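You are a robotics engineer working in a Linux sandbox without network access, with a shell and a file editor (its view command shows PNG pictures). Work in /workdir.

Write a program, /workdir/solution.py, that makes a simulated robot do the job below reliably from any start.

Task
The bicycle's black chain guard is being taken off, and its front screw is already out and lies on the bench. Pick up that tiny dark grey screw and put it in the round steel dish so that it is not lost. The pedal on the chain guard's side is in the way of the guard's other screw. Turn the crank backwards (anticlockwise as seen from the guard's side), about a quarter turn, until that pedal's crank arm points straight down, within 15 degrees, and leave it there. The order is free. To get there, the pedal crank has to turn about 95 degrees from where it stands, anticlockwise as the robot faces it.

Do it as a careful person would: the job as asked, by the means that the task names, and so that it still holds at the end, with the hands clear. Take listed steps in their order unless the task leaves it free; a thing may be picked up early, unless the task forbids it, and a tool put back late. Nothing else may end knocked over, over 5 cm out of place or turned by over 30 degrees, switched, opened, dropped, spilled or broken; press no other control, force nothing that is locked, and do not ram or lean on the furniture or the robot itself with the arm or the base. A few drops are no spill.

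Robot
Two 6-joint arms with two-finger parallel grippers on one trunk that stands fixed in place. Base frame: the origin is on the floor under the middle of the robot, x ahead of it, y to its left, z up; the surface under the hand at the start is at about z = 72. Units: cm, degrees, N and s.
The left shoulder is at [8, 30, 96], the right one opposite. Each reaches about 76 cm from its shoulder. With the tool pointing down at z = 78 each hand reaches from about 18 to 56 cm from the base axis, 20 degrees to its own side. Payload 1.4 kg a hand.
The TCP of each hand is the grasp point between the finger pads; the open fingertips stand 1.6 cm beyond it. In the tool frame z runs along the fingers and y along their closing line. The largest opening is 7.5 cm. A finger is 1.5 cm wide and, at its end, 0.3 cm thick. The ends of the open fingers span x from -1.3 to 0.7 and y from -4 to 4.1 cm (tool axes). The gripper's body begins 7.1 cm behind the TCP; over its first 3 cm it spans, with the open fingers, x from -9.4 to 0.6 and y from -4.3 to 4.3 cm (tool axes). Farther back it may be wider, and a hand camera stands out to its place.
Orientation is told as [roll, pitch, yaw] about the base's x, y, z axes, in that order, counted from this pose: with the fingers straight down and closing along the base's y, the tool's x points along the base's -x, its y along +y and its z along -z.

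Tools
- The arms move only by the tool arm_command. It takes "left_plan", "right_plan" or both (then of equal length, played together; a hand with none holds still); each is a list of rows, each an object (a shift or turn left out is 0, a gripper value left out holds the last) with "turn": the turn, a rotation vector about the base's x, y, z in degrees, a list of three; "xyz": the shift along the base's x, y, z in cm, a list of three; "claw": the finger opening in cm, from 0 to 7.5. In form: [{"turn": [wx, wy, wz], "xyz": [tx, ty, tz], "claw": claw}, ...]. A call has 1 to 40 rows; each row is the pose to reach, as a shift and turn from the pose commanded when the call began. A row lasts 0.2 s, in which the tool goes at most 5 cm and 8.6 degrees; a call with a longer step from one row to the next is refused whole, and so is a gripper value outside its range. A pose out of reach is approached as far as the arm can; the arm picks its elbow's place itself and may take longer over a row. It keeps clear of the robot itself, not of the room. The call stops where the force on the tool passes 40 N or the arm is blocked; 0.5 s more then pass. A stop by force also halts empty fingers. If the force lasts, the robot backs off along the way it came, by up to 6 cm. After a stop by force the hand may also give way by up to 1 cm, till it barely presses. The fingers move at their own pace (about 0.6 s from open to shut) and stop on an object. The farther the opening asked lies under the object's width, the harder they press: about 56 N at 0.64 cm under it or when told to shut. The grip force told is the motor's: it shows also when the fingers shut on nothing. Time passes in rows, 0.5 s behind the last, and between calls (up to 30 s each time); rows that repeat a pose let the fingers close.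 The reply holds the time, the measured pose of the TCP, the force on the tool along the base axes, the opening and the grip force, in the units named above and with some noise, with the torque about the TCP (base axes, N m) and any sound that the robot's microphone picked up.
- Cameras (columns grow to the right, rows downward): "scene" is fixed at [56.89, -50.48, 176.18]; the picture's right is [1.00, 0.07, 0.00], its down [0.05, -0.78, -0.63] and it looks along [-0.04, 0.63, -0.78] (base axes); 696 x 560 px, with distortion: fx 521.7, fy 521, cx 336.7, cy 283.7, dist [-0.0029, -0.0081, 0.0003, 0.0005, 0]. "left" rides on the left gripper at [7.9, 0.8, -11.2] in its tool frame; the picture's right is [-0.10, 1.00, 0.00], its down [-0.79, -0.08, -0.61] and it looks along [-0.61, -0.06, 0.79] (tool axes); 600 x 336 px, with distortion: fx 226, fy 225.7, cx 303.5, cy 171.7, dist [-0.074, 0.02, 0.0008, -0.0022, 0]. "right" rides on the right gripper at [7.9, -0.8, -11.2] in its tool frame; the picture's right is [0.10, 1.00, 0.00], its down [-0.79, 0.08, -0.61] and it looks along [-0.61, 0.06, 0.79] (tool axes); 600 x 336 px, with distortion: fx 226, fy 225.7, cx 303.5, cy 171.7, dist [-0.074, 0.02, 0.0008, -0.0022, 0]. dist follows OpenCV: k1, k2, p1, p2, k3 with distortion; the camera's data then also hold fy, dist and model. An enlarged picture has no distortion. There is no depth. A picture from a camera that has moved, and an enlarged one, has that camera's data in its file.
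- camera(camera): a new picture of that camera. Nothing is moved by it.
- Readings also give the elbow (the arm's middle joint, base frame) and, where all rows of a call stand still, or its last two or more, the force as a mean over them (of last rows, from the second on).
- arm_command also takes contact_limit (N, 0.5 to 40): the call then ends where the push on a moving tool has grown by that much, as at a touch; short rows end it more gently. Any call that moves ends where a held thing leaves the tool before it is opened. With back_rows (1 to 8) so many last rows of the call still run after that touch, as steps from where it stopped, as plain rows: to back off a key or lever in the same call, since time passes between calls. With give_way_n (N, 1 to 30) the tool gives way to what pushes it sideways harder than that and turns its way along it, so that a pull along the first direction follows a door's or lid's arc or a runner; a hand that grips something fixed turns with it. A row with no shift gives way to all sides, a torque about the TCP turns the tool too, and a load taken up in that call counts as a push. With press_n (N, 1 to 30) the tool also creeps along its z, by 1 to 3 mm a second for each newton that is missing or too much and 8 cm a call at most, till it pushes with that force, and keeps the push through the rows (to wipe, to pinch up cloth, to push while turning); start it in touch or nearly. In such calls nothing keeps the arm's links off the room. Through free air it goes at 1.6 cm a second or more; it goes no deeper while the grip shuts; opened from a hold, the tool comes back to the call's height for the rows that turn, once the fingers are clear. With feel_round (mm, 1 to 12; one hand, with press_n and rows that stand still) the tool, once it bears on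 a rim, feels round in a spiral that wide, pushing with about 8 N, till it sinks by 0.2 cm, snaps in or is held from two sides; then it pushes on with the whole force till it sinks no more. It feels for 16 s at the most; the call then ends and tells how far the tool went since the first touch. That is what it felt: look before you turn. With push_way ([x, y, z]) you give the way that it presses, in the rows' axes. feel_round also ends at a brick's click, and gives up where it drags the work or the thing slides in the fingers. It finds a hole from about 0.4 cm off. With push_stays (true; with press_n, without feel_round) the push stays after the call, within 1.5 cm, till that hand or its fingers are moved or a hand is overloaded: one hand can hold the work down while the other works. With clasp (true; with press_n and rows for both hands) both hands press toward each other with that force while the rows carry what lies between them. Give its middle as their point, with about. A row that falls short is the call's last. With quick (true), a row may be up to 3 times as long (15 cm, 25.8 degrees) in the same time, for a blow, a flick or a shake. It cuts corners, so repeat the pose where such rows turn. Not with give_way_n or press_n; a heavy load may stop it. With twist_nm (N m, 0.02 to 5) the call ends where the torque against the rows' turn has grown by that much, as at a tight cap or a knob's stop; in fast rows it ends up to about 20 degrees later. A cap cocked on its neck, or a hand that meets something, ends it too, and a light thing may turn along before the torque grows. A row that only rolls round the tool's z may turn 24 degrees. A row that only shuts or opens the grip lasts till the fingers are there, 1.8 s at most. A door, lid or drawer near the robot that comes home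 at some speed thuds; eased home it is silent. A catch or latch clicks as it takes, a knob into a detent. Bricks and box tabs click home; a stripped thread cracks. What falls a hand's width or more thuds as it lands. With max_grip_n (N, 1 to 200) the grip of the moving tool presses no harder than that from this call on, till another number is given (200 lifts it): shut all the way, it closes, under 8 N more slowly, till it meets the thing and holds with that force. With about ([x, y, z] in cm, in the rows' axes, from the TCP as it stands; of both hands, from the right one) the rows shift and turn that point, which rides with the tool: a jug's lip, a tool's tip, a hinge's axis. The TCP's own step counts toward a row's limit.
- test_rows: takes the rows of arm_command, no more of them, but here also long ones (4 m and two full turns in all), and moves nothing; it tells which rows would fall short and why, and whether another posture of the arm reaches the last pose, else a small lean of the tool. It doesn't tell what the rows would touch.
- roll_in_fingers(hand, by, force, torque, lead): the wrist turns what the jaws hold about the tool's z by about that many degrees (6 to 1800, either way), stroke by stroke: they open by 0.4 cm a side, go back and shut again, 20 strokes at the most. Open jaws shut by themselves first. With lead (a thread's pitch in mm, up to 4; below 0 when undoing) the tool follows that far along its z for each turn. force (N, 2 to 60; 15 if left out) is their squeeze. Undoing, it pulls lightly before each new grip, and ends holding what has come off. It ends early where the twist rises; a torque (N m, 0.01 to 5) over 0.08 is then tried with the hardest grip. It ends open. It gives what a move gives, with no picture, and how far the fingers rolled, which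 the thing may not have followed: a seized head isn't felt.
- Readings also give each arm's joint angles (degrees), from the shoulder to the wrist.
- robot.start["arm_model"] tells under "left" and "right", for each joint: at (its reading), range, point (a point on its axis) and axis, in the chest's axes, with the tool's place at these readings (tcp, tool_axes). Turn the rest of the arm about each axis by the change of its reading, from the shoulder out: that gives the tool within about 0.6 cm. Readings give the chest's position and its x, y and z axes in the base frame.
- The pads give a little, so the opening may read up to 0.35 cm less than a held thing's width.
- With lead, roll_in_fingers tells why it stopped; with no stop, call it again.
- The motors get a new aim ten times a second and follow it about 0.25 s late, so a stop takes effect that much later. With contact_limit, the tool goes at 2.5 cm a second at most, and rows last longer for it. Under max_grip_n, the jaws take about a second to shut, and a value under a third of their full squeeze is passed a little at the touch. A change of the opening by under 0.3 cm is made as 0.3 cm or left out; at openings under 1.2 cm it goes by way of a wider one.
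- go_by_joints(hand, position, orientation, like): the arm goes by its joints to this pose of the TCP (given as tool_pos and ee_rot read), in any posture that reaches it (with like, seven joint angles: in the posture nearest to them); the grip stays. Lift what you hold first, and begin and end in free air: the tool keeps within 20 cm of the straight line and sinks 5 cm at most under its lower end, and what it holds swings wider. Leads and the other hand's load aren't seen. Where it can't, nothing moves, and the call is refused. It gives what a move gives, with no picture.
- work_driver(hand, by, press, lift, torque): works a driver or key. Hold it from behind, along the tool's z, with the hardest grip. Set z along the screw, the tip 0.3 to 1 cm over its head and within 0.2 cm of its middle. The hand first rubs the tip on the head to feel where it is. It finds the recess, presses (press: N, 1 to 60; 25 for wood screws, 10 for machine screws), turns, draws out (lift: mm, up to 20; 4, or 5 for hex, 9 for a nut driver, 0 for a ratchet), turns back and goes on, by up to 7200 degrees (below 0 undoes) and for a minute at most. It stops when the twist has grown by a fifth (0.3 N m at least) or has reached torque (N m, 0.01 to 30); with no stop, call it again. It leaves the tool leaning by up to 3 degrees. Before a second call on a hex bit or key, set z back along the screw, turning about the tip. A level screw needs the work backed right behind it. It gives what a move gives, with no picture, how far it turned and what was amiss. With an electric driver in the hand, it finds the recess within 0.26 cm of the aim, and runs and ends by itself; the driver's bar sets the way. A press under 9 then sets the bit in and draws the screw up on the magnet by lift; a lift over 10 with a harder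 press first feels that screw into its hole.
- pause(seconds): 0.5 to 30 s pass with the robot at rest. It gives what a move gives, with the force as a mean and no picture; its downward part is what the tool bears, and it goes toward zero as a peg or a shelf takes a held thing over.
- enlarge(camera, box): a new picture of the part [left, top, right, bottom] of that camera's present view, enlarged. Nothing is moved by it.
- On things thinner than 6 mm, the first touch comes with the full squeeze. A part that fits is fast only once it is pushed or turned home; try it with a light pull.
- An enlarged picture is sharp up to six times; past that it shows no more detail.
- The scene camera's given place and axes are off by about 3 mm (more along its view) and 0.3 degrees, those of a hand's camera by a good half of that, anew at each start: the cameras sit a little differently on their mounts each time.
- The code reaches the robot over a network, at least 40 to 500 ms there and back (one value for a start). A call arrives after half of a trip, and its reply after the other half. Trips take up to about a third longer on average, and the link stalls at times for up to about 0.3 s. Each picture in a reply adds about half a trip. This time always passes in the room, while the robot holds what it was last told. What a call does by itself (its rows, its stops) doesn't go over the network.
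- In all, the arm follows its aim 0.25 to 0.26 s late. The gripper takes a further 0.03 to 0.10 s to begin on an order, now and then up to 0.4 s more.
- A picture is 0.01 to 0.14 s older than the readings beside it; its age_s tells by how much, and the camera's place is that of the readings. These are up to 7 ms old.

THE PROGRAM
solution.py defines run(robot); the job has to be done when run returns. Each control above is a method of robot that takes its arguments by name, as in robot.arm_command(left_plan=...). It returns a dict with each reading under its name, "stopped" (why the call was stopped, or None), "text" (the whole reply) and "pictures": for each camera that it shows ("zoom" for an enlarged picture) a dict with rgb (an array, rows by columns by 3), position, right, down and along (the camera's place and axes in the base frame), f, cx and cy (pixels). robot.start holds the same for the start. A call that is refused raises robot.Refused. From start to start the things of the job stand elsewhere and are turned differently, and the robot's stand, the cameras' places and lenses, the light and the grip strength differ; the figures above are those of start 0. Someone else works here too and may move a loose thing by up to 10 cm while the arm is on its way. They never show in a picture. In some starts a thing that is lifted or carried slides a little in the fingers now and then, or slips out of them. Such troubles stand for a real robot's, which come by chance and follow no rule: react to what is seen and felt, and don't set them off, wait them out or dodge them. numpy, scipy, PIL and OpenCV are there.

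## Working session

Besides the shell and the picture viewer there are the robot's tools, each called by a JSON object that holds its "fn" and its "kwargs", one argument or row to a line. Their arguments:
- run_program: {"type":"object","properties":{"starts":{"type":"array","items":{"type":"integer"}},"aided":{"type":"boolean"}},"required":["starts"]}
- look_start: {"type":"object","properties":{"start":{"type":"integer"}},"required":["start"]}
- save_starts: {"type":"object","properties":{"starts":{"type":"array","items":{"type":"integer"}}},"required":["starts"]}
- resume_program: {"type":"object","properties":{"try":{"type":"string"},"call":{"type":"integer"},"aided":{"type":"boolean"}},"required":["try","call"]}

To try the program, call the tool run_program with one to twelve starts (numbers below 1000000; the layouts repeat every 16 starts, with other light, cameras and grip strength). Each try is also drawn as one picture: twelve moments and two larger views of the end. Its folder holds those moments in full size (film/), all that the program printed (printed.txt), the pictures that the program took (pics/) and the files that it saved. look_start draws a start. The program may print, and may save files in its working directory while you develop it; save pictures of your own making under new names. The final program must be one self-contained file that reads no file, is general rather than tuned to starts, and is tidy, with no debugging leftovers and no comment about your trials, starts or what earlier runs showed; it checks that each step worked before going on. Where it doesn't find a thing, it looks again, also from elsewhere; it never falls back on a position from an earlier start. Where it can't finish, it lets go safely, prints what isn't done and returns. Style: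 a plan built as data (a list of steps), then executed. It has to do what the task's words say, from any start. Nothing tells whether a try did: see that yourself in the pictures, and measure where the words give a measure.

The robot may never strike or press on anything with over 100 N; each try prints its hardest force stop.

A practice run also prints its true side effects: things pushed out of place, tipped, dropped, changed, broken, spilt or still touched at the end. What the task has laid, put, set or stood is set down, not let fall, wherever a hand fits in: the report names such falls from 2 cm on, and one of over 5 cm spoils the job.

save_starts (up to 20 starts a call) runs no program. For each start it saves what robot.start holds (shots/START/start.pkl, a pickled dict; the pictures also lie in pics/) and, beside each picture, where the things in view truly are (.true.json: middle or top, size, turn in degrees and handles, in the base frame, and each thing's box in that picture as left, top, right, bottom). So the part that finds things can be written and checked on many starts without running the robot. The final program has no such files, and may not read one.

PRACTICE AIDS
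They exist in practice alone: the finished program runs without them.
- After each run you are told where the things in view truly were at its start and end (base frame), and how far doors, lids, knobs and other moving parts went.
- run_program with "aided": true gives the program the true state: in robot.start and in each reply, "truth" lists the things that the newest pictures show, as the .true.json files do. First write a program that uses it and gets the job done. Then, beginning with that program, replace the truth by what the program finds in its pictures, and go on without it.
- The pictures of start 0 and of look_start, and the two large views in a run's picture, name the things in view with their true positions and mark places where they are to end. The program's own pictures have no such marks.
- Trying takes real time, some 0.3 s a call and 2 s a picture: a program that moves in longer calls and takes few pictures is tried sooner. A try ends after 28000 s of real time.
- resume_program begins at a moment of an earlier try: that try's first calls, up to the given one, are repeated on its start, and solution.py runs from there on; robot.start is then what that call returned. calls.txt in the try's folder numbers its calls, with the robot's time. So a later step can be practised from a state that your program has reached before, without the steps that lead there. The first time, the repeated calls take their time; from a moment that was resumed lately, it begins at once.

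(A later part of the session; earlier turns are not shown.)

{"fn": "run_program", "kwargs": {
  "starts": [5000,17201,33410,48067,90052,123461,250006,371239,480008,612345,777002,905003]
}}

```text
start 5000: the program ran to its end; ended at 157 s after 99 calls; force stops 0; side effects: none; picture: runs/016_start5000/film.png
truly, at the start (base frame, cm): front guard screw middle [52.8, -3.0, 72.7], turned 104.0 degrees; steel parts dish middle [63.8, -16.8, 74.1], turned 117.0 degrees; pedal crank middle [73.4, 5.1, 105.8], turned to 44.0 degrees (shut 0.0, open 360.0); flat screwdriver middle [48.4, -41.5, 73.1], turned -60.0 degrees; right pedal middle [59.8, 23.0, 107.1], turned to -0.0 degrees (shut 0.0, open 360.0); brown rag middle [72.2, 41.2, 73.5], its own corners [[77.3, 43.5, 72.1], [74.8, 51.2, 72.0], [70.0, 42.9, 72.1], [78.1, 36.1, 72.1]], 25% lying open; rear brake stirrup middle [74.5, 19.6, 105.3], slid to -0.0 (shut 0.0, open 0.4); chain guard middle [69.5, 19.0, 111.3], turned -90.0 degrees; bicycle stand middle [74.9, 53.4, 88.6], turned to -0.0 degrees (shut 0.0, open 72.0); front wheel middle [70.3, -56.6, 106.2], turned to 0.9 degrees (shut 0.0, open 360.0); stand catch middle [66.8, 58.6, 109.1], turned to -0.0 degrees (shut 0.0, open 90.0)
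truly, at the end (base frame, cm): steel parts dish middle [63.8, -16.8, 74.1], turned 117.0 degrees; pedal crank middle [73.4, 5.1, 105.8], turned to -47.1 degrees (shut 0.0, open 360.0); flat screwdriver middle [48.4, -41.5, 73.1], turned -60.0 degrees; right pedal middle [59.7, 6.2, 88.0], turned to 91.3 degrees (shut 0.0, open 360.0)
truly, parts that move: pedal crank turns from 0 (shut) to 360 (open) degrees: 44 at the start, -47.1 to 44 on the way, -47.1 at the end; right pedal turns from 0 (shut) to 360 (open) degrees: -0 at the start, -4.7 to 91.3 on the way, 91.3 at the end; rear brake stirrup slides from 0 (shut) to 4 (open) mm: -0 at the start, -0 to -0 on the way, -0 at the end; bicycle stand turns from 0 (shut) to 72 (open) degrees: -0 at the start, -0 to -0 on the way, -0 at the end; front wheel turns from 0 (shut) to 360 (open) degrees: 0.9 at the start, 0.9 to 0.9 on the way, 0.9 at the end; stand catch turns from 0 (shut) to 90 (open) degrees: -0 at the start, -0 to -0 on the way, -0 at the end; rear guard bracket turns from 0 (shut) to 0 (open) degrees: -0 at the start, -0 to -0 on the way, -0 at the end; long brake rod slides from -1 (shut) to 5 (open) mm: -0 at the start, -0 to -0 on the way, -0 at the end
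The screw is in the dish and the crank points down.

start 17201: the program ran to its end; ended at 155 s after 104 calls; force stops 0; side effects: none; picture: runs/016_start17201/film.png
truly, at the start (base frame, cm): front guard screw middle [60.3, -5.8, 72.7], turned -75.0 degrees; steel parts dish middle [63.8, -21.6, 74.1], turned -124.0 degrees; pedal crank middle [73.4, 5.1, 105.8], turned to 44.0 degrees (shut 0.0, open 360.0); flat screwdriver middle [48.4, -42.7, 73.1], turned -60.0 degrees; right pedal middle [59.8, 23.0, 107.1], turned to -0.0 degrees (shut 0.0, open 360.0); rear guard bracket middle [68.6, 29.2, 111.0], turned to -0.0 degrees (shut 0.0, open 0.0); brown rag middle [72.2, 41.2, 73.5], its own corners [[77.3, 43.5, 72.1], [74.8, 51.2, 72.0], [70.0, 42.9, 72.1], [78.1, 36.1, 72.1]], 25% lying open; rear brake stirrup middle [74.5, 19.6, 105.3], slid to -0.0 (shut 0.0, open 0.4); chain guard middle [69.5, 19.0, 111.3], turned -90.0 degrees; bicycle stand middle [74.9, 53.4, 88.6], turned to -0.0 degrees (shut 0.0, open 72.0); front wheel middle [70.3, -56.6, 106.2], turned to 0.9 degrees (shut 0.0, open 360.0)
truly, at the end (base frame, cm): front guard screw middle [63.8, -21.7, 74.1], turned -98.0 degrees; steel parts dish middle [63.8, -21.6, 74.1], turned -124.0 degrees; pedal crank middle [73.4, 5.1, 105.8], turned to -48.8 degrees (shut 0.0, open 360.0); flat screwdriver middle [48.4, -42.7, 73.1], turned -60.0 degrees
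truly, parts that move: pedal crank turns from 0 (shut) to 360 (open) degrees: 44 at the start, -48.8 to 44 on the way, -48.8 at the end; right pedal turns from 0 (shut) to 360 (open) degrees: -0 at the start, -3 to 95.5 on the way, 95.4 at the end; rear guard bracket turns from 0 (shut) to 0 (open) degrees: -0 at the start, -0 to -0 on the way, -0 at the end; rear brake stirrup slides from 0 (shut) to 4 (open) mm: -0 at the start, -0 to -0 on the way, -0 at the end; bicycle stand turns from 0 (shut) to 72 (open) degrees: -0 at the start, -0 to -0 on the way, -0 at the end; front wheel turns from 0 (shut) to 360 (open) degrees: 0.9 at the start, 0.9 to 0.9 on the way, 0.9 at the end; long brake rod slides from -1 (shut) to 5 (open) mm: -0 at the start, -0 to -0 on the way, -0 at the end; front guard bracket turns from 0 (shut) to 0 (open) degrees: -0 at the start, -0 to -0 on the way, -0 at the end
The screw is in the dish and the crank points down.

start 33410: the program ran to its end; ended at 170 s after 95 calls; force stops 0; side effects: none; picture: runs/016_start33410/film.png
truly, at the start (base frame, cm): front guard screw middle [63.6, -6.9, 72.7], turned 121.0 degrees; steel parts dish middle [70.2, -21.1, 74.1], turned 10.0 degrees; pedal crank middle [78.4, 0.1, 105.8], turned to 44.0 degrees (shut 0.0, open 360.0); flat screwdriver middle [65.7, -42.6, 73.1], turned -60.0 degrees; right pedal middle [64.8, 18.0, 107.1], turned to -0.0 degrees (shut 0.0, open 360.0); brown rag middle [77.2, 36.2, 73.5], its own corners [[82.3, 38.5, 72.1], [79.8, 46.2, 72.0], [75.0, 37.9, 72.1], [83.1, 31.1, 72.1]], 25% lying open; bicycle stand middle [79.9, 48.4, 88.6], turned to -0.0 degrees (shut 0.0, open 72.0); stand catch middle [71.8, 53.6, 109.1], turned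 to -0.0 degrees (shut 0.0, open 90.0)
truly, at the end (base frame, cm): steel parts dish middle [70.2, -21.1, 74.1], turned 10.0 degrees; pedal crank middle [78.4, 0.1, 105.8], turned to -49.1 degrees (shut 0.0, open 360.0)
truly, parts that move: pedal crank turns from 0 (shut) to 360 (open) degrees: 44 at the start, -49.1 to 44 on the way, -49.1 at the end; right pedal turns from 0 (shut) to 360 (open) degrees: -0 at the start, -1.1 to 94.4 on the way, 94.2 at the end; bicycle stand turns from 0 (shut) to 72 (open) degrees: -0 at the start, -0 to -0 on the way, -0 at the end; stand catch turns from 0 (shut) to 90 (open) degrees: -0 at the start, -0 to -0 on the way, -0 at the end; front guard bracket turns from 0 (shut) to 0 (open) degrees: -0 at the start, -0 to -0 on the way, -0 at the end; rear guard bracket turns from 0 (shut) to 0 (open) degrees: -0 at the start, -0 to -0 on the way, -0 at the end; lower bell crank turns from -1 (shut) to 5 (open) degrees: -0 at the start, -0 to -0 on the way, -0 at the end; rear brake stirrup slides from 0 (shut) to 4 (open) mm: -0 at the start, -0 to -0 on the way, -0 at the end
The screw is in the dish and the crank points down.

start 48067: the program ran to its end; ended at 177 s after 98 calls; force stops 0; side effects: none; picture: runs/016_start48067/film.png
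truly, at the start (base frame, cm): front guard screw middle [57.5, 5.4, 72.7], turned 84.0 degrees; steel parts dish middle [63.7, -13.1, 74.1], turned 73.0 degrees; pedal crank middle [68.4, 5.1, 105.8], turned to 44.0 degrees (shut 0.0, open 360.0); flat screwdriver middle [48.7, -37.6, 73.1], turned -60.0 degrees; right pedal middle [54.8, 23.0, 107.1], turned to -0.0 degrees (shut 0.0, open 360.0); brown rag middle [67.2, 41.2, 73.5], its own corners [[72.3, 43.5, 72.1], [69.8, 51.2, 72.0], [65.0, 42.9, 72.1], [73.1, 36.1, 72.1]], 25% lying open; rear brake stirrup middle [69.5, 19.6, 105.3], slid to -0.0 (shut 0.0, open 0.4); chain guard middle [64.5, 19.0, 111.3], turned -90.0 degrees; bicycle stand middle [69.9, 53.4, 88.6], turned to -0.0 degrees (shut 0.0, open 72.0); front wheel middle [65.3, -56.6, 106.2], turned to 0.9 degrees (shut 0.0, open 360.0); stand catch middle [61.8, 58.6, 109.1], turned to -0.0 degrees (shut 0.0, open 90.0); pliers handle middle [78.7, 28.6, 72.9], turned to -0.0 degrees (shut -13.0, open 22.0); rear sprocket middle [65.2, 55.2, 111.2], turned to 105.5 degrees (shut 0.0, open 360.0)
truly, at the end (base frame, cm): front guard screw middle [64.3, -13.1, 74.1], turned 53.0 degrees; steel parts dish middle [63.7, -13.1, 74.1], turned 73.0 degrees; pedal crank middle [68.4, 5.1, 105.8], turned to -49.4 degrees (shut 0.0, open 360.0); flat screwdriver middle [48.7, -37.6, 73.1], turned -60.0 degrees; right pedal middle [54.7, 5.5, 88.0], turned to 94.8 degrees (shut 0.0, open 360.0); rear guard bracket middle [63.6, 29.2, 111.0], turned to -0.0 degrees (shut 0.0, open 0.0); rear guard screw middle [63.3, 28.4, 112.7], turned -90.0 degrees; chain guard middle [64.5, 18.9, 111.3], turned -90.0 degrees
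truly, parts that move: pedal crank turns from 0 (shut) to 360 (open) degrees: 44 at the start, -49.4 to 44 on the way, -49.4 at the end; right pedal turns from 0 (shut) to 360 (open) degrees: -0 at the start, -2 to 94.8 on the way, 94.8 at the end; rear brake stirrup slides from 0 (shut) to 4 (open) mm: -0 at the start, -0 to -0 on the way, -0 at the end; bicycle stand turns from 0 (shut) to 72 (open) degrees: -0 at the start, -0 to -0 on the way, -0 at the end; front wheel turns from 0 (shut) to 360 (open) degrees: 0.9 at the start, 0.9 to 0.9 on the way, 0.9 at the end; stand catch turns from 0 (shut) to 90 (open) degrees: -0 at the start, -0 to -0 on the way, -0 at the end; pliers handle turns from -13 (shut) to 22 (open) degrees: -0 at the start, -0 to -0 on the way, -0 at the end; rear sprocket turns from 0 (shut) to 360 (open) degrees: 105.5 at the start, 103 to 105.5 on the way, 103 at the end
The screw is in the dish and the crank points down.

start 90052: the program ran to its end; ended at 601 s after 490 calls; force stops 0; side effects: none; picture: runs/016_start90052/film.png
truly, at the start (base frame, cm): front guard screw middle [53.1, 3.1, 72.7], turned 112.0 degrees; steel parts dish middle [53.3, -9.2, 74.1], turned 174.0 degrees; pedal crank middle [68.4, 0.1, 105.8], turned to 44.0 degrees (shut 0.0, open 360.0); flat screwdriver middle [43.4, -27.4, 73.1], turned -60.0 degrees; right pedal middle [54.8, 18.0, 107.1], turned to -0.0 degrees (shut 0.0, open 360.0); brown rag middle [67.2, 36.2, 73.5], its own corners [[72.3, 38.5, 72.1], [69.8, 46.2, 72.0], [65.0, 37.9, 72.1], [73.1, 31.1, 72.1]], 25% lying open; bicycle stand middle [69.9, 48.4, 88.6], turned to -0.0 degrees (shut 0.0, open 72.0); rear brake stirrup middle [69.5, 14.6,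 105.3], slid to -0.0 (shut 0.0, open 0.4); rear sprocket middle [65.2, 50.2, 111.2], turned to 105.5 degrees (shut 0.0, open 360.0); chain guard middle [64.5, 14.0, 111.3], turned -90.0 degrees; lower bell crank middle [67.2, -6.2, 110.0], turned to -0.0 degrees (shut -1.0, open 5.0); rear wheel middle [69.9, 50.1, 111.2], turned to 0.0 degrees (shut 0.0, open 360.0); pliers handle middle [78.7, 23.6, 72.9], turned to -0.0 degrees (shut -13.0, open 22.0); front wheel middle [65.3, -61.6, 106.2], turned to 0.9 degrees (shut 0.0, open 360.0)
truly, at the end (base frame, cm): steel parts dish middle [57.9, -3.5, 74.1], turned 174.0 degrees; pedal crank middle [68.4, 0.1, 105.8], turned to 44.0 degrees (shut 0.0, open 360.0); right pedal middle [54.8, 18.0, 107.1], turned to -0.0 degrees (shut 0.0, open 360.0); flat screwdriver middle [43.4, -27.4, 73.1], turned -60.0 degrees; rear guard bracket middle [63.6, 24.2, 111.0], turned to -0.0 degrees (shut 0.0, open 0.0); rear guard screw middle [63.3, 23.4, 112.7], turned -90.0 degrees; chain guard middle [64.5, 14.0, 111.3], turned -90.0 degrees; stand catch middle [61.8, 53.6, 109.1], turned to -0.0 degrees (shut 0.0, open 90.0)
truly, parts that move: pedal crank turns from 0 (shut) to 360 (open) degrees: 44 at the start, 44 to 44 on the way, 44 at the end; right pedal turns from 0 (shut) to 360 (open) degrees: -0 at the start, -0 to -0 on the way, -0 at the end; bicycle stand turns from 0 (shut) to 72 (open) degrees: -0 at the start, -0 to -0 on the way, -0 at the end; rear brake stirrup slides from 0 (shut) to 4 (open) mm: -0 at the start, -0 to -0 on the way, -0 at the end; rear sprocket turns from 0 (shut) to 360 (open) degrees: 105.5 at the start, 105.5 to 105.5 on the way, 105.5 at the end; lower bell crank turns from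 -1 (shut) to 5 (open) degrees: -0 at the start, -0 to -0 on the way, -0 at the end; rear wheel turns from 0 (shut) to 360 (open) degrees: 0 at the start, 0 to 0 on the way, 0 at the end; pliers handle turns from -13 (shut) to 22 (open) degrees: -0 at the start, -0 to -0 on the way, -0 at the end
Trying to put the screw in the dish: the dish has been moved.
Trying to put the screw in the dish: the screw was not found.
Trying to put the screw in the dish: the screw was not found.
Trying to put the screw in the dish: the screw was not found.
Trying to put the screw in the dish: the screw was not found.
Trying to put the screw in the dish: the screw was not found.
Trying to put the screw in the dish: the screw was not found.
Trying to put the screw in the dish: the crank was not found.
Trying to turn the crank straight down: the crank was not found.
Trying to turn the crank straight down: the crank was not found.
Trying to turn the crank straight down: the crank was not found.
Trying to turn the crank straight down: the crank was not found.
Not done: put the screw in the dish; turn the crank straight down.

start 123461: the program ran to its end; ended at 166 s after 99 calls; force stops 0; side effects: none; picture: runs/016_start123461/film.png
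truly, at the start (base frame, cm): front guard screw middle [55.5, 3.3, 72.7], turned -138.0 degrees; steel parts dish middle [49.5, -16.0, 74.1], turned -63.0 degrees; pedal crank middle [68.4, -4.9, 105.8], turned to 44.0 degrees (shut 0.0, open 360.0); flat screwdriver middle [43.4, -37.9, 73.1], turned -60.0 degrees; right pedal middle [54.8, 13.0, 107.1], turned to -0.0 degrees (shut 0.0, open 360.0); brown rag middle [67.2, 31.2, 73.5], its own corners [[72.3, 33.5, 72.1], [69.8, 41.2, 72.0], [65.0, 32.9, 72.1], [73.1, 26.1, 72.1]], 25% lying open; bicycle stand middle [69.9, 43.4, 88.6], turned to -0.0 degrees (shut 0.0, open 72.0); rear guard bracket middle [63.6, 19.2, 111.0], turned to -0.0 degrees (shut 0.0, open 0.0); rear guard screw middle [63.3, 18.4, 112.7], turned -90.0 degrees; lower bell crank middle [67.2, -11.2, 110.0], turned to -0.0 degrees (shut -1.0, open 5.0); rear brake stirrup middle [69.5, 9.6, 105.3], slid to -0.0 (shut 0.0, open 0.4); rear wheel middle [69.9, 45.1, 111.2], turned to 0.0 degrees (shut 0.0, open 360.0); chain guard middle [64.5, 9.0, 111.3], turned -90.0 degrees; pliers handle middle [78.7, 18.6, 72.9], turned to -0.0 degrees (shut -13.0, open 22.0)
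truly, at the end (base frame, cm): front guard screw middle [49.4, -16.0, 74.1], turned -162.0 degrees; steel parts dish middle [49.5, -16.0, 74.1], turned -63.0 degrees; pedal crank middle [68.4, -4.9, 105.8], turned to -50.0 degrees (shut 0.0, open 360.0); flat screwdriver middle [43.4, -37.9, 73.1], turned -60.0 degrees; right pedal middle [54.7, -4.7, 88.0], turned to 92.6 degrees (shut 0.0, open 360.0); rear guard bracket middle [63.6, 19.2, 111.0], turned to -0.0 degrees (shut 0.0, open 0.0); rear guard screw middle [63.3, 18.4, 112.7], turned -90.0 degrees; stand catch middle [61.8, 48.6, 109.1], turned to -0.0 degrees (shut 0.0, open 90.0)
truly, parts that move: pedal crank turns from 0 (shut) to 360 (open) degrees: 44 at the start, -50 to 44 on the way, -50 at the end; right pedal turns from 0 (shut) to 360 (open) degrees: -0 at the start, -0.9 to 92.9 on the way, 92.6 at the end; bicycle stand turns from 0 (shut) to 72 (open) degrees: -0 at the start, -0 to -0 on the way, -0 at the end; rear guard bracket turns from 0 (shut) to 0 (open) degrees: -0 at the start, -0 to -0 on the way, -0 at the end; lower bell crank turns from -1 (shut) to 5 (open) degrees: -0 at the start, -0 to -0 on the way, -0 at the end; rear brake stirrup slides from 0 (shut) to 4 (open) mm: -0 at the start, -0 to -0 on the way, -0 at the end; rear wheel turns from 0 (shut) to 360 (open) degrees: 0 at the start, 0 to 0.1 on the way, 0.1 at the end; pliers handle turns from -13 (shut) to 22 (open) degrees: -0 at the start, -0 to -0 on the way, -0 at the end
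The screw is in the dish and the crank points down.

start 250006: the program ran to its end; ended at 149 s after 99 calls; force stops 0; side effects: none; picture: runs/016_start250006/film.png
truly, at the start (base frame, cm): front guard screw middle [46.3, -12.4, 72.7], turned -149.0 degrees; steel parts dish middle [44.0, -32.4, 74.1], turned 19.0 degrees; pedal crank middle [68.4, 0.1, 105.8], turned to 44.0 degrees (shut 0.0, open 360.0); flat screwdriver middle [43.4, -55.2, 73.1], turned -60.0 degrees; right pedal middle [54.8, 18.0, 107.1], turned to -0.0 degrees (shut 0.0, open 360.0); brown rag middle [67.2, 36.2, 73.5], its own corners [[72.3, 38.5, 72.1], [69.8, 46.2, 72.0], [65.0, 37.9, 72.1], [73.1, 31.1, 72.1]], 25% lying open; bicycle stand middle [69.9, 48.4, 88.6], turned to -0.0 degrees (shut 0.0, open 72.0); rear brake stirrup middle [69.5, 14.6, 105.3], slid to -0.0 (shut 0.0, open 0.4); chain guard middle [64.5, 14.0, 111.3], turned -90.0 degrees; lower bell crank middle [67.2, -6.2, 110.0], turned to -0.0 degrees (shut -1.0, open 5.0); pliers handle middle [78.7, 23.6, 72.9], turned to -0.0 degrees (shut -13.0, open 22.0); rear wheel middle [69.9, 50.1, 111.2], turned to 0.0 degrees (shut 0.0, open 360.0); front wheel middle [65.3, -61.6, 106.2], turned to 0.9 degrees (shut 0.0, open 360.0)
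truly, at the end (base frame, cm): front guard screw middle [44.4, -32.8, 74.1], turned -174.0 degrees; steel parts dish middle [44.0, -32.4, 74.1], turned 19.0 degrees; pedal crank middle [68.4, 0.1, 105.8], turned to -50.4 degrees (shut 0.0, open 360.0); flat screwdriver middle [43.4, -55.2, 73.1], turned -60.0 degrees; rear guard bracket middle [63.6, 24.2, 111.0], turned to -0.0 degrees (shut 0.0, open 0.0); rear guard screw middle [63.3, 23.4, 112.7], turned -90.0 degrees; right pedal middle [54.7, 0.2, 88.0], turned to 95.9 degrees (shut 0.0, open 360.0)
truly, parts that move: pedal crank turns from 0 (shut) to 360 (open) degrees: 44 at the start, -50.4 to 44 on the way, -50.4 at the end; right pedal turns from 0 (shut) to 360 (open) degrees: -0 at the start, -3.8 to 95.9 on the way, 95.9 at the end; bicycle stand turns from 0 (shut) to 72 (open) degrees: -0 at the start, -0 to -0 on the way, -0 at the end; rear brake stirrup slides from 0 (shut) to 4 (open) mm: -0 at the start, -0 to -0 on the way, -0 at the end; lower bell crank turns from -1 (shut) to 5 (open) degrees: -0 at the start, -0 to -0 on the way, -0 at the end; pliers handle turns from -13 (shut) to 22 (open) degrees: -0 at the start, -0 to -0 on the way, -0 at the end; rear wheel turns from 0 (shut) to 360 (open) degrees: 0 at the start, 0 to 0.1 on the way, 0.1 at the end; front wheel turns from 0 (shut) to 360 (open) degrees: 0.9 at the start, 0.9 to 0.9 on the way, 0.9 at the end
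The screw is in the dish and the crank points down.

start 371239: the program ran to its end; ended at 180 s after 99 calls; force stops 0; side effects: none; picture: runs/016_start371239/film.png
truly, at the start (base frame, cm): front guard screw middle [60.5, 5.7, 72.7], turned -131.0 degrees; steel parts dish middle [49.7, -17.1, 74.1], turned -54.0 degrees; pedal crank middle [73.4, 0.1, 105.8], turned to 44.0 degrees (shut 0.0, open 360.0); flat screwdriver middle [48.4, -38.6, 73.1], turned -60.0 degrees; right pedal middle [59.8, 18.0, 107.1], turned to -0.0 degrees (shut 0.0, open 360.0); brown rag middle [72.2, 36.2, 73.5], its own corners [[77.3, 38.5, 72.1], [74.8, 46.2, 72.0], [70.0, 37.9, 72.1], [78.1, 31.1, 72.1]], 25% lying open; bicycle stand middle [74.9, 48.4, 88.6], turned to -0.0 degrees (shut 0.0, open 72.0); rear brake stirrup middle [74.5, 14.6, 105.3], slid to -0.0 (shut 0.0, open 0.4); chain guard middle [69.5, 14.0, 111.3], turned -90.0 degrees; rear sprocket middle [70.2, 50.2, 111.2], turned to 105.5 degrees (shut 0.0, open 360.0)
truly, at the end (base frame, cm): front guard screw middle [49.6, -17.4, 74.1], turned -163.0 degrees; steel parts dish middle [49.7, -17.1, 74.1], turned -54.0 degrees; pedal crank middle [73.4, 0.1, 105.8], turned to -49.8 degrees (shut 0.0, open 360.0); flat screwdriver middle [48.4, -38.6, 73.1], turned -60.0 degrees
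truly, parts that move: pedal crank turns from 0 (shut) to 360 (open) degrees: 44 at the start, -49.8 to 44 on the way, -49.8 at the end; right pedal turns from 0 (shut) to 360 (open) degrees: -0 at the start, -0.1 to 94.8 on the way, 94.8 at the end; bicycle stand turns from 0 (shut) to 72 (open) degrees: -0 at the start, -0 to -0 on the way, -0 at the end; rear brake stirrup slides from 0 (shut) to 4 (open) mm: -0 at the start, -0 to -0 on the way, -0 at the end; rear sprocket turns from 0 (shut) to 360 (open) degrees: 105.5 at the start, 104.5 to 105.5 on the way, 104.5 at the end; long brake rod slides from -1 (shut) to 5 (open) mm: -0 at the start, -0 to -0 on the way, -0 at the end; front guard bracket turns from 0 (shut) to 0 (open) degrees: -0 at the start, -0 to -0 on the way, -0 at the end; rear guard bracket turns from 0 (shut) to 0 (open) degrees: -0 at the start, -0 to -0 on the way, -0 at the end
The screw is in the dish and the crank points down.

start 480008: the program ran to its end; ended at 152 s after 104 calls; force stops 0; side effects: none; picture: runs/016_start480008/film.png
truly, at the start (base frame, cm): front guard screw middle [52.8, -3.0, 72.7], turned 104.0 degrees; steel parts dish middle [63.8, -16.8, 74.1], turned 117.0 degrees; pedal crank middle [73.4, 5.1, 105.8], turned to 44.0 degrees (shut 0.0, open 360.0); flat screwdriver middle [48.4, -41.5, 73.1], turned -60.0 degrees; right pedal middle [59.8, 23.0, 107.1], turned to -0.0 degrees (shut 0.0, open 360.0); rear guard bracket middle [68.6, 29.2, 111.0], turned to -0.0 degrees (shut 0.0, open 0.0); brown rag middle [72.2, 41.2, 73.5], its own corners [[77.3, 43.5, 72.1], [74.8, 51.2, 72.0], [70.0, 42.9, 72.1], [78.1, 36.1, 72.1]], 25% lying open; chain guard middle [69.5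, 19.0, 111.3], turned -90.0 degrees; bicycle stand middle [74.9, 53.4, 88.6], turned to -0.0 degrees (shut 0.0, open 72.0); front wheel middle [70.3, -56.6, 106.2], turned to 0.9 degrees (shut 0.0, open 360.0); stand catch middle [66.8, 58.6, 109.1], turned to -0.0 degrees (shut 0.0, open 90.0)
truly, at the end (base frame, cm): front guard screw middle [64.2, -16.6, 74.1], turned 87.0 degrees; steel parts dish middle [63.8, -16.8, 74.1], turned 117.0 degrees; pedal crank middle [73.4, 5.1, 105.8], turned to -44.9 degrees (shut 0.0, open 360.0); flat screwdriver middle [48.4, -41.5, 73.1], turned -60.0 degrees; right pedal middle [59.7, 6.8, 88.1], turned to 87.4 degrees (shut 0.0, open 360.0)
truly, parts that move: pedal crank turns from 0 (shut) to 360 (open) degrees: 44 at the start, -44.9 to 44 on the way, -44.9 at the end; right pedal turns from 0 (shut) to 360 (open) degrees: -0 at the start, -7.7 to 89.3 on the way, 87.4 at the end; rear guard bracket turns from 0 (shut) to 0 (open) degrees: -0 at the start, -0 to -0 on the way, -0 at the end; bicycle stand turns from 0 (shut) to 72 (open) degrees: -0 at the start, -0 to -0 on the way, -0 at the end; front wheel turns from 0 (shut) to 360 (open) degrees: 0.9 at the start, 0.9 to 0.9 on the way, 0.9 at the end; stand catch turns from 0 (shut) to 90 (open) degrees: -0 at the start, -0 to -0 on the way, -0 at the end; long brake rod slides from -1 (shut) to 5 (open) mm: -0 at the start, -0 to -0 on the way, -0 at the end; rear brake stirrup slides from 0 (shut) to 4 (open) mm: -0 at the start, -0 to -0 on the way, -0 at the end
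The screw is in the dish and the crank points down.

start 612345: the program ran to its end; ended at 146 s after 93 calls; force stops 0; side effects: none; picture: runs/016_start612345/film.png
truly, at the start (base frame, cm): front guard screw middle [59.5, -0.9, 72.7], turned -114.0 degrees; steel parts dish middle [66.9, -16.4, 74.1], turned 18.0 degrees; pedal crank middle [78.4, 0.1, 105.8], turned to 44.0 degrees (shut 0.0, open 360.0); flat screwdriver middle [53.4, -38.3, 73.1], turned -60.0 degrees; right pedal middle [64.8, 18.0, 107.1], turned to -0.0 degrees (shut 0.0, open 360.0); brown rag middle [77.2, 36.2, 73.5], its own corners [[82.3, 38.5, 72.1], [79.8, 46.2, 72.0], [75.0, 37.9, 72.1], [83.1, 31.1, 72.1]], 25% lying open; bicycle stand middle [79.9, 48.4, 88.6], turned to -0.0 degrees (shut 0.0, open 72.0)
truly, at the end (base frame, cm): front guard screw middle [67.1, -16.2, 74.1], turned -130.0 degrees; steel parts dish middle [66.9, -16.4, 74.1], turned 18.0 degrees; pedal crank middle [78.4, 0.1, 105.8], turned to -51.0 degrees (shut 0.0, open 360.0); flat screwdriver middle [53.4, -38.3, 73.1], turned -60.0 degrees
truly, parts that move: pedal crank turns from 0 (shut) to 360 (open) degrees: 44 at the start, -51 to 44 on the way, -51 at the end; right pedal turns from 0 (shut) to 360 (open) degrees: -0 at the start, -2.1 to 96.7 on the way, 96.7 at the end; bicycle stand turns from 0 (shut) to 72 (open) degrees: -0 at the start, -0 to -0 on the way, -0 at the end; front guard bracket turns from 0 (shut) to 0 (open) degrees: -0 at the start, -0 to -0 on the way, -0 at the end; rear guard bracket turns from 0 (shut) to 0 (open) degrees: -0 at the start, -0 to -0 on the way, -0 at the end; lower bell crank turns from -1 (shut) to 5 (open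) degrees: -0 at the start, -0 to -0 on the way, -0 at the end; rear brake stirrup slides from 0 (shut) to 4 (open) mm: -0 at the start, -0 to -0 on the way, -0 at the end; pliers handle turns from -13 (shut) to 22 (open) degrees: -0 at the start, -0 to -0 on the way, -0 at the end
The screw is in the dish and the crank points down.

start 777002: the program ran to its end; ended at 158 s after 100 calls; force stops 0; side effects: none; picture: runs/016_start777002/film.png
truly, at the start (base frame, cm): front guard screw middle [61.6, 3.9, 72.7], turned -47.0 degrees; steel parts dish middle [47.0, -16.2, 74.1], turned 14.0 degrees; pedal crank middle [73.4, 0.1, 105.8], turned to 44.0 degrees (shut 0.0, open 360.0); flat screwdriver middle [48.4, -39.5, 73.1], turned -60.0 degrees; right pedal middle [59.8, 18.0, 107.1], turned to -0.0 degrees (shut 0.0, open 360.0); brown rag middle [72.2, 36.2, 73.5], its own corners [[77.3, 38.5, 72.1], [74.8, 46.2, 72.0], [70.0, 37.9, 72.1], [78.1, 31.1, 72.1]], 25% lying open; bicycle stand middle [74.9, 48.4, 88.6], turned to -0.0 degrees (shut 0.0, open 72.0); rear brake stirrup middle [74.5, 14.6, 105.3], slid to -0.0 (shut 0.0, open 0.4); rear sprocket middle [70.2, 50.2, 111.2], turned to 105.5 degrees (shut 0.0, open 360.0); chain guard middle [69.5, 14.0, 111.3], turned -90.0 degrees
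truly, at the end (base frame, cm): front guard screw middle [47.2, -16.2, 74.1], turned -79.0 degrees; steel parts dish middle [47.0, -16.2, 74.1], turned 14.0 degrees; pedal crank middle [73.4, 0.1, 105.8], turned to -48.9 degrees (shut 0.0, open 360.0); flat screwdriver middle [48.4, -39.5, 73.1], turned -60.0 degrees
truly, parts that move: pedal crank turns from 0 (shut) to 360 (open) degrees: 44 at the start, -49.3 to 44 on the way, -48.9 at the end; right pedal turns from 0 (shut) to 360 (open) degrees: -0 at the start, -0 to 98 on the way, 98 at the end; bicycle stand turns from 0 (shut) to 72 (open) degrees: -0 at the start, -0 to -0 on the way, -0 at the end; rear brake stirrup slides from 0 (shut) to 4 (open) mm: -0 at the start, -0 to -0 on the way, -0 at the end; rear sprocket turns from 0 (shut) to 360 (open) degrees: 105.5 at the start, 104.3 to 105.5 on the way, 104.3 at the end; front guard bracket turns from 0 (shut) to 0 (open) degrees: -0 at the start, -0 to -0 on the way, -0 at the end; long brake rod slides from -1 (shut) to 5 (open) mm: -0 at the start, -0 to -0 on the way, -0 at the end; lower bell crank turns from -1 (shut) to 5 (open) degrees: -0 at the start, -0 to -0 on the way, -0 at the end
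The screw is in the dish and the crank points down.

start 905003: the program ran to its end; ended at 158 s after 99 calls; force stops 0; side effects: none; picture: runs/016_start905003/film.png
truly, at the start (base frame, cm): front guard screw middle [54.7, 4.5, 72.7], turned 103.0 degrees; steel parts dish middle [53.2, -11.9, 74.1], turned -150.0 degrees; pedal crank middle [68.4, -4.9, 105.8], turned to 44.0 degrees (shut 0.0, open 360.0); flat screwdriver middle [43.4, -33.5, 73.1], turned -60.0 degrees; right pedal middle [54.8, 13.0, 107.1], turned to -0.0 degrees (shut 0.0, open 360.0); brown rag middle [67.2, 31.2, 73.5], its own corners [[72.3, 33.5, 72.1], [69.8, 41.2, 72.0], [65.0, 32.9, 72.1], [73.1, 26.1, 72.1]], 25% lying open; bicycle stand middle [69.9, 43.4, 88.6], turned to -0.0 degrees (shut 0.0, open 72.0); rear sprocket middle [65.2, 45.2, 111.2], turned to 105.5 degrees (shut 0.0, open 360.0); rear brake stirrup middle [69.5, 9.6, 105.3], slid to -0.0 (shut 0.0, open 0.4); lower bell crank middle [67.2, -11.2, 110.0], turned to -0.0 degrees (shut -1.0, open 5.0); rear wheel middle [69.9, 45.1, 111.2], turned to 0.0 degrees (shut 0.0, open 360.0); chain guard middle [64.5, 9.0, 111.3], turned -90.0 degrees; pliers handle middle [78.7, 18.6, 72.9], turned to -0.0 degrees (shut -13.0, open 22.0)
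truly, at the end (base frame, cm): front guard screw middle [53.7, -12.0, 73.8], turned 103.0 degrees; steel parts dish middle [53.2, -11.9, 74.1], turned -150.0 degrees; pedal crank middle [68.4, -4.9, 105.8], turned to -50.1 degrees (shut 0.0, open 360.0); flat screwdriver middle [43.4, -33.5, 73.1], turned -60.0 degrees; right pedal middle [54.7, -4.8, 88.0], turned to 94.1 degrees (shut 0.0, open 360.0); rear guard bracket middle [63.6, 19.2, 111.0], turned to -0.0 degrees (shut 0.0, open 0.0); rear guard screw middle [63.3, 18.4, 112.7], turned -90.0 degrees; stand catch middle [61.8, 48.6, 109.2], turned to -0.0 degrees (shut 0.0, open 90.0)
truly, parts that move: pedal crank turns from 0 (shut) to 360 (open) degrees: 44 at the start, -50.1 to 44 on the way, -50.1 at the end; right pedal turns from 0 (shut) to 360 (open) degrees: -0 at the start, -1.7 to 94.1 on the way, 94.1 at the end; bicycle stand turns from 0 (shut) to 72 (open) degrees: -0 at the start, -0 to -0 on the way, -0 at the end; rear sprocket turns from 0 (shut) to 360 (open) degrees: 105.5 at the start, -120.1 to 105.5 on the way, -120.1 at the end; rear brake stirrup slides from 0 (shut) to 4 (open) mm: -0 at the start, -0 to -0 on the way, -0 at the end; lower bell crank turns from -1 (shut) to 5 (open) degrees: -0 at the start, -0 to -0 on the way, -0 at the end; rear wheel turns from 0 (shut) to 360 (open) degrees: 0 at the start, 0 to 0 on the way, 0 at the end; pliers handle turns from -13 (shut) to 22 (open) degrees: -0 at the start, -0 to -0 on the way, -0 at the end
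The screw is in the dish and the crank points down.
```

```bash
cd /workdir; ls runs/016_start90052 runs/016_start90052/pics | head -120; cat runs/016_start90052/printed.txt; wc -l src/*
```

```text
runs/016_start90052:
calls.txt
film
film.png
pics
printed.txt
solution.py

runs/016_start90052/pics:
000_left.json
000_left.png
000_right.json
000_right.png
000_scene.json
000_scene.png
004_scene.json
004_scene.png
005_zoom.json
005_zoom.png
006_zoom.json
006_zoom.png
009_left.json
009_left.png
010_right.json
010_right.png
015_left.json
015_left.png
016_right.json
016_right.png
017_zoom.json
017_zoom.png
018_zoom.json
018_zoom.png
019_zoom.json
019_zoom.png
023_left.json
023_left.png
024_right.json
024_right.png
026_zoom.json
026_zoom.png
027_zoom.json
027_zoom.png
028_zoom.json
028_zoom.png
029_zoom.json
029_zoom.png
030_zoom.json
030_zoom.png
032_zoom.json
032_zoom.png
033_zoom.json
033_zoom.png
034_zoom.json
034_zoom.png
035_zoom.json
035_zoom.png
036_zoom.json
036_zoom.png
037_zoom.json
037_zoom.png
038_zoom.json
038_zoom.png
039_zoom.json
039_zoom.png
046_right.json
046_right.png
047_zoom.json
047_zoom.png
048_zoom.json
048_zoom.png
051_right.json
051_right.png
052_zoom.json
052_zoom.png
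059_scene.json
059_scene.png
060_zoom.json
060_zoom.png
061_zoom.json
061_zoom.png
065_left.json
065_left.png
066_right.json
066_right.png
070_left.json
070_left.png
071_right.json
071_right.png
072_zoom.json
072_zoom.png
074_zoom.json
074_zoom.png
075_zoom.json
075_zoom.png
079_left.json
079_left.png
080_right.json
080_right.png
081_zoom.json
081_zoom.png
083_zoom.json
083_zoom.png
084_zoom.json
084_zoom.png
085_zoom.json
085_zoom.png
086_zoom.json
086_zoom.png
087_zoom.json
087_zoom.png
088_zoom.json
088_zoom.png
089_zoom.json
089_zoom.png
090_zoom.json
090_zoom.png
094_left.json
094_left.png
095_right.json
Trying to put the screw in the dish: the dish has been moved.
Trying to put the screw in the dish: the screw was not found.
Trying to put the screw in the dish: the screw was not found.
Trying to put the screw in the dish: the screw was not found.
Trying to put the screw in the dish: the screw was not found.
Trying to put the screw in the dish: the screw was not found.
Trying to put the screw in the dish: the screw was not found.
Trying to put the screw in the dish: the crank was not found.
Trying to turn the crank straight down: the crank was not found.
Trying to turn the crank straight down: the crank was not found.
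Trying to turn the crank straight down: the crank was not found.
Trying to turn the crank straight down: the crank was not found.
Not done: put the screw in the dish; turn the crank straight down.
  467 src/1_see.py
  204 src/2_move.py
  424 src/3_job.py
 1095 total
```

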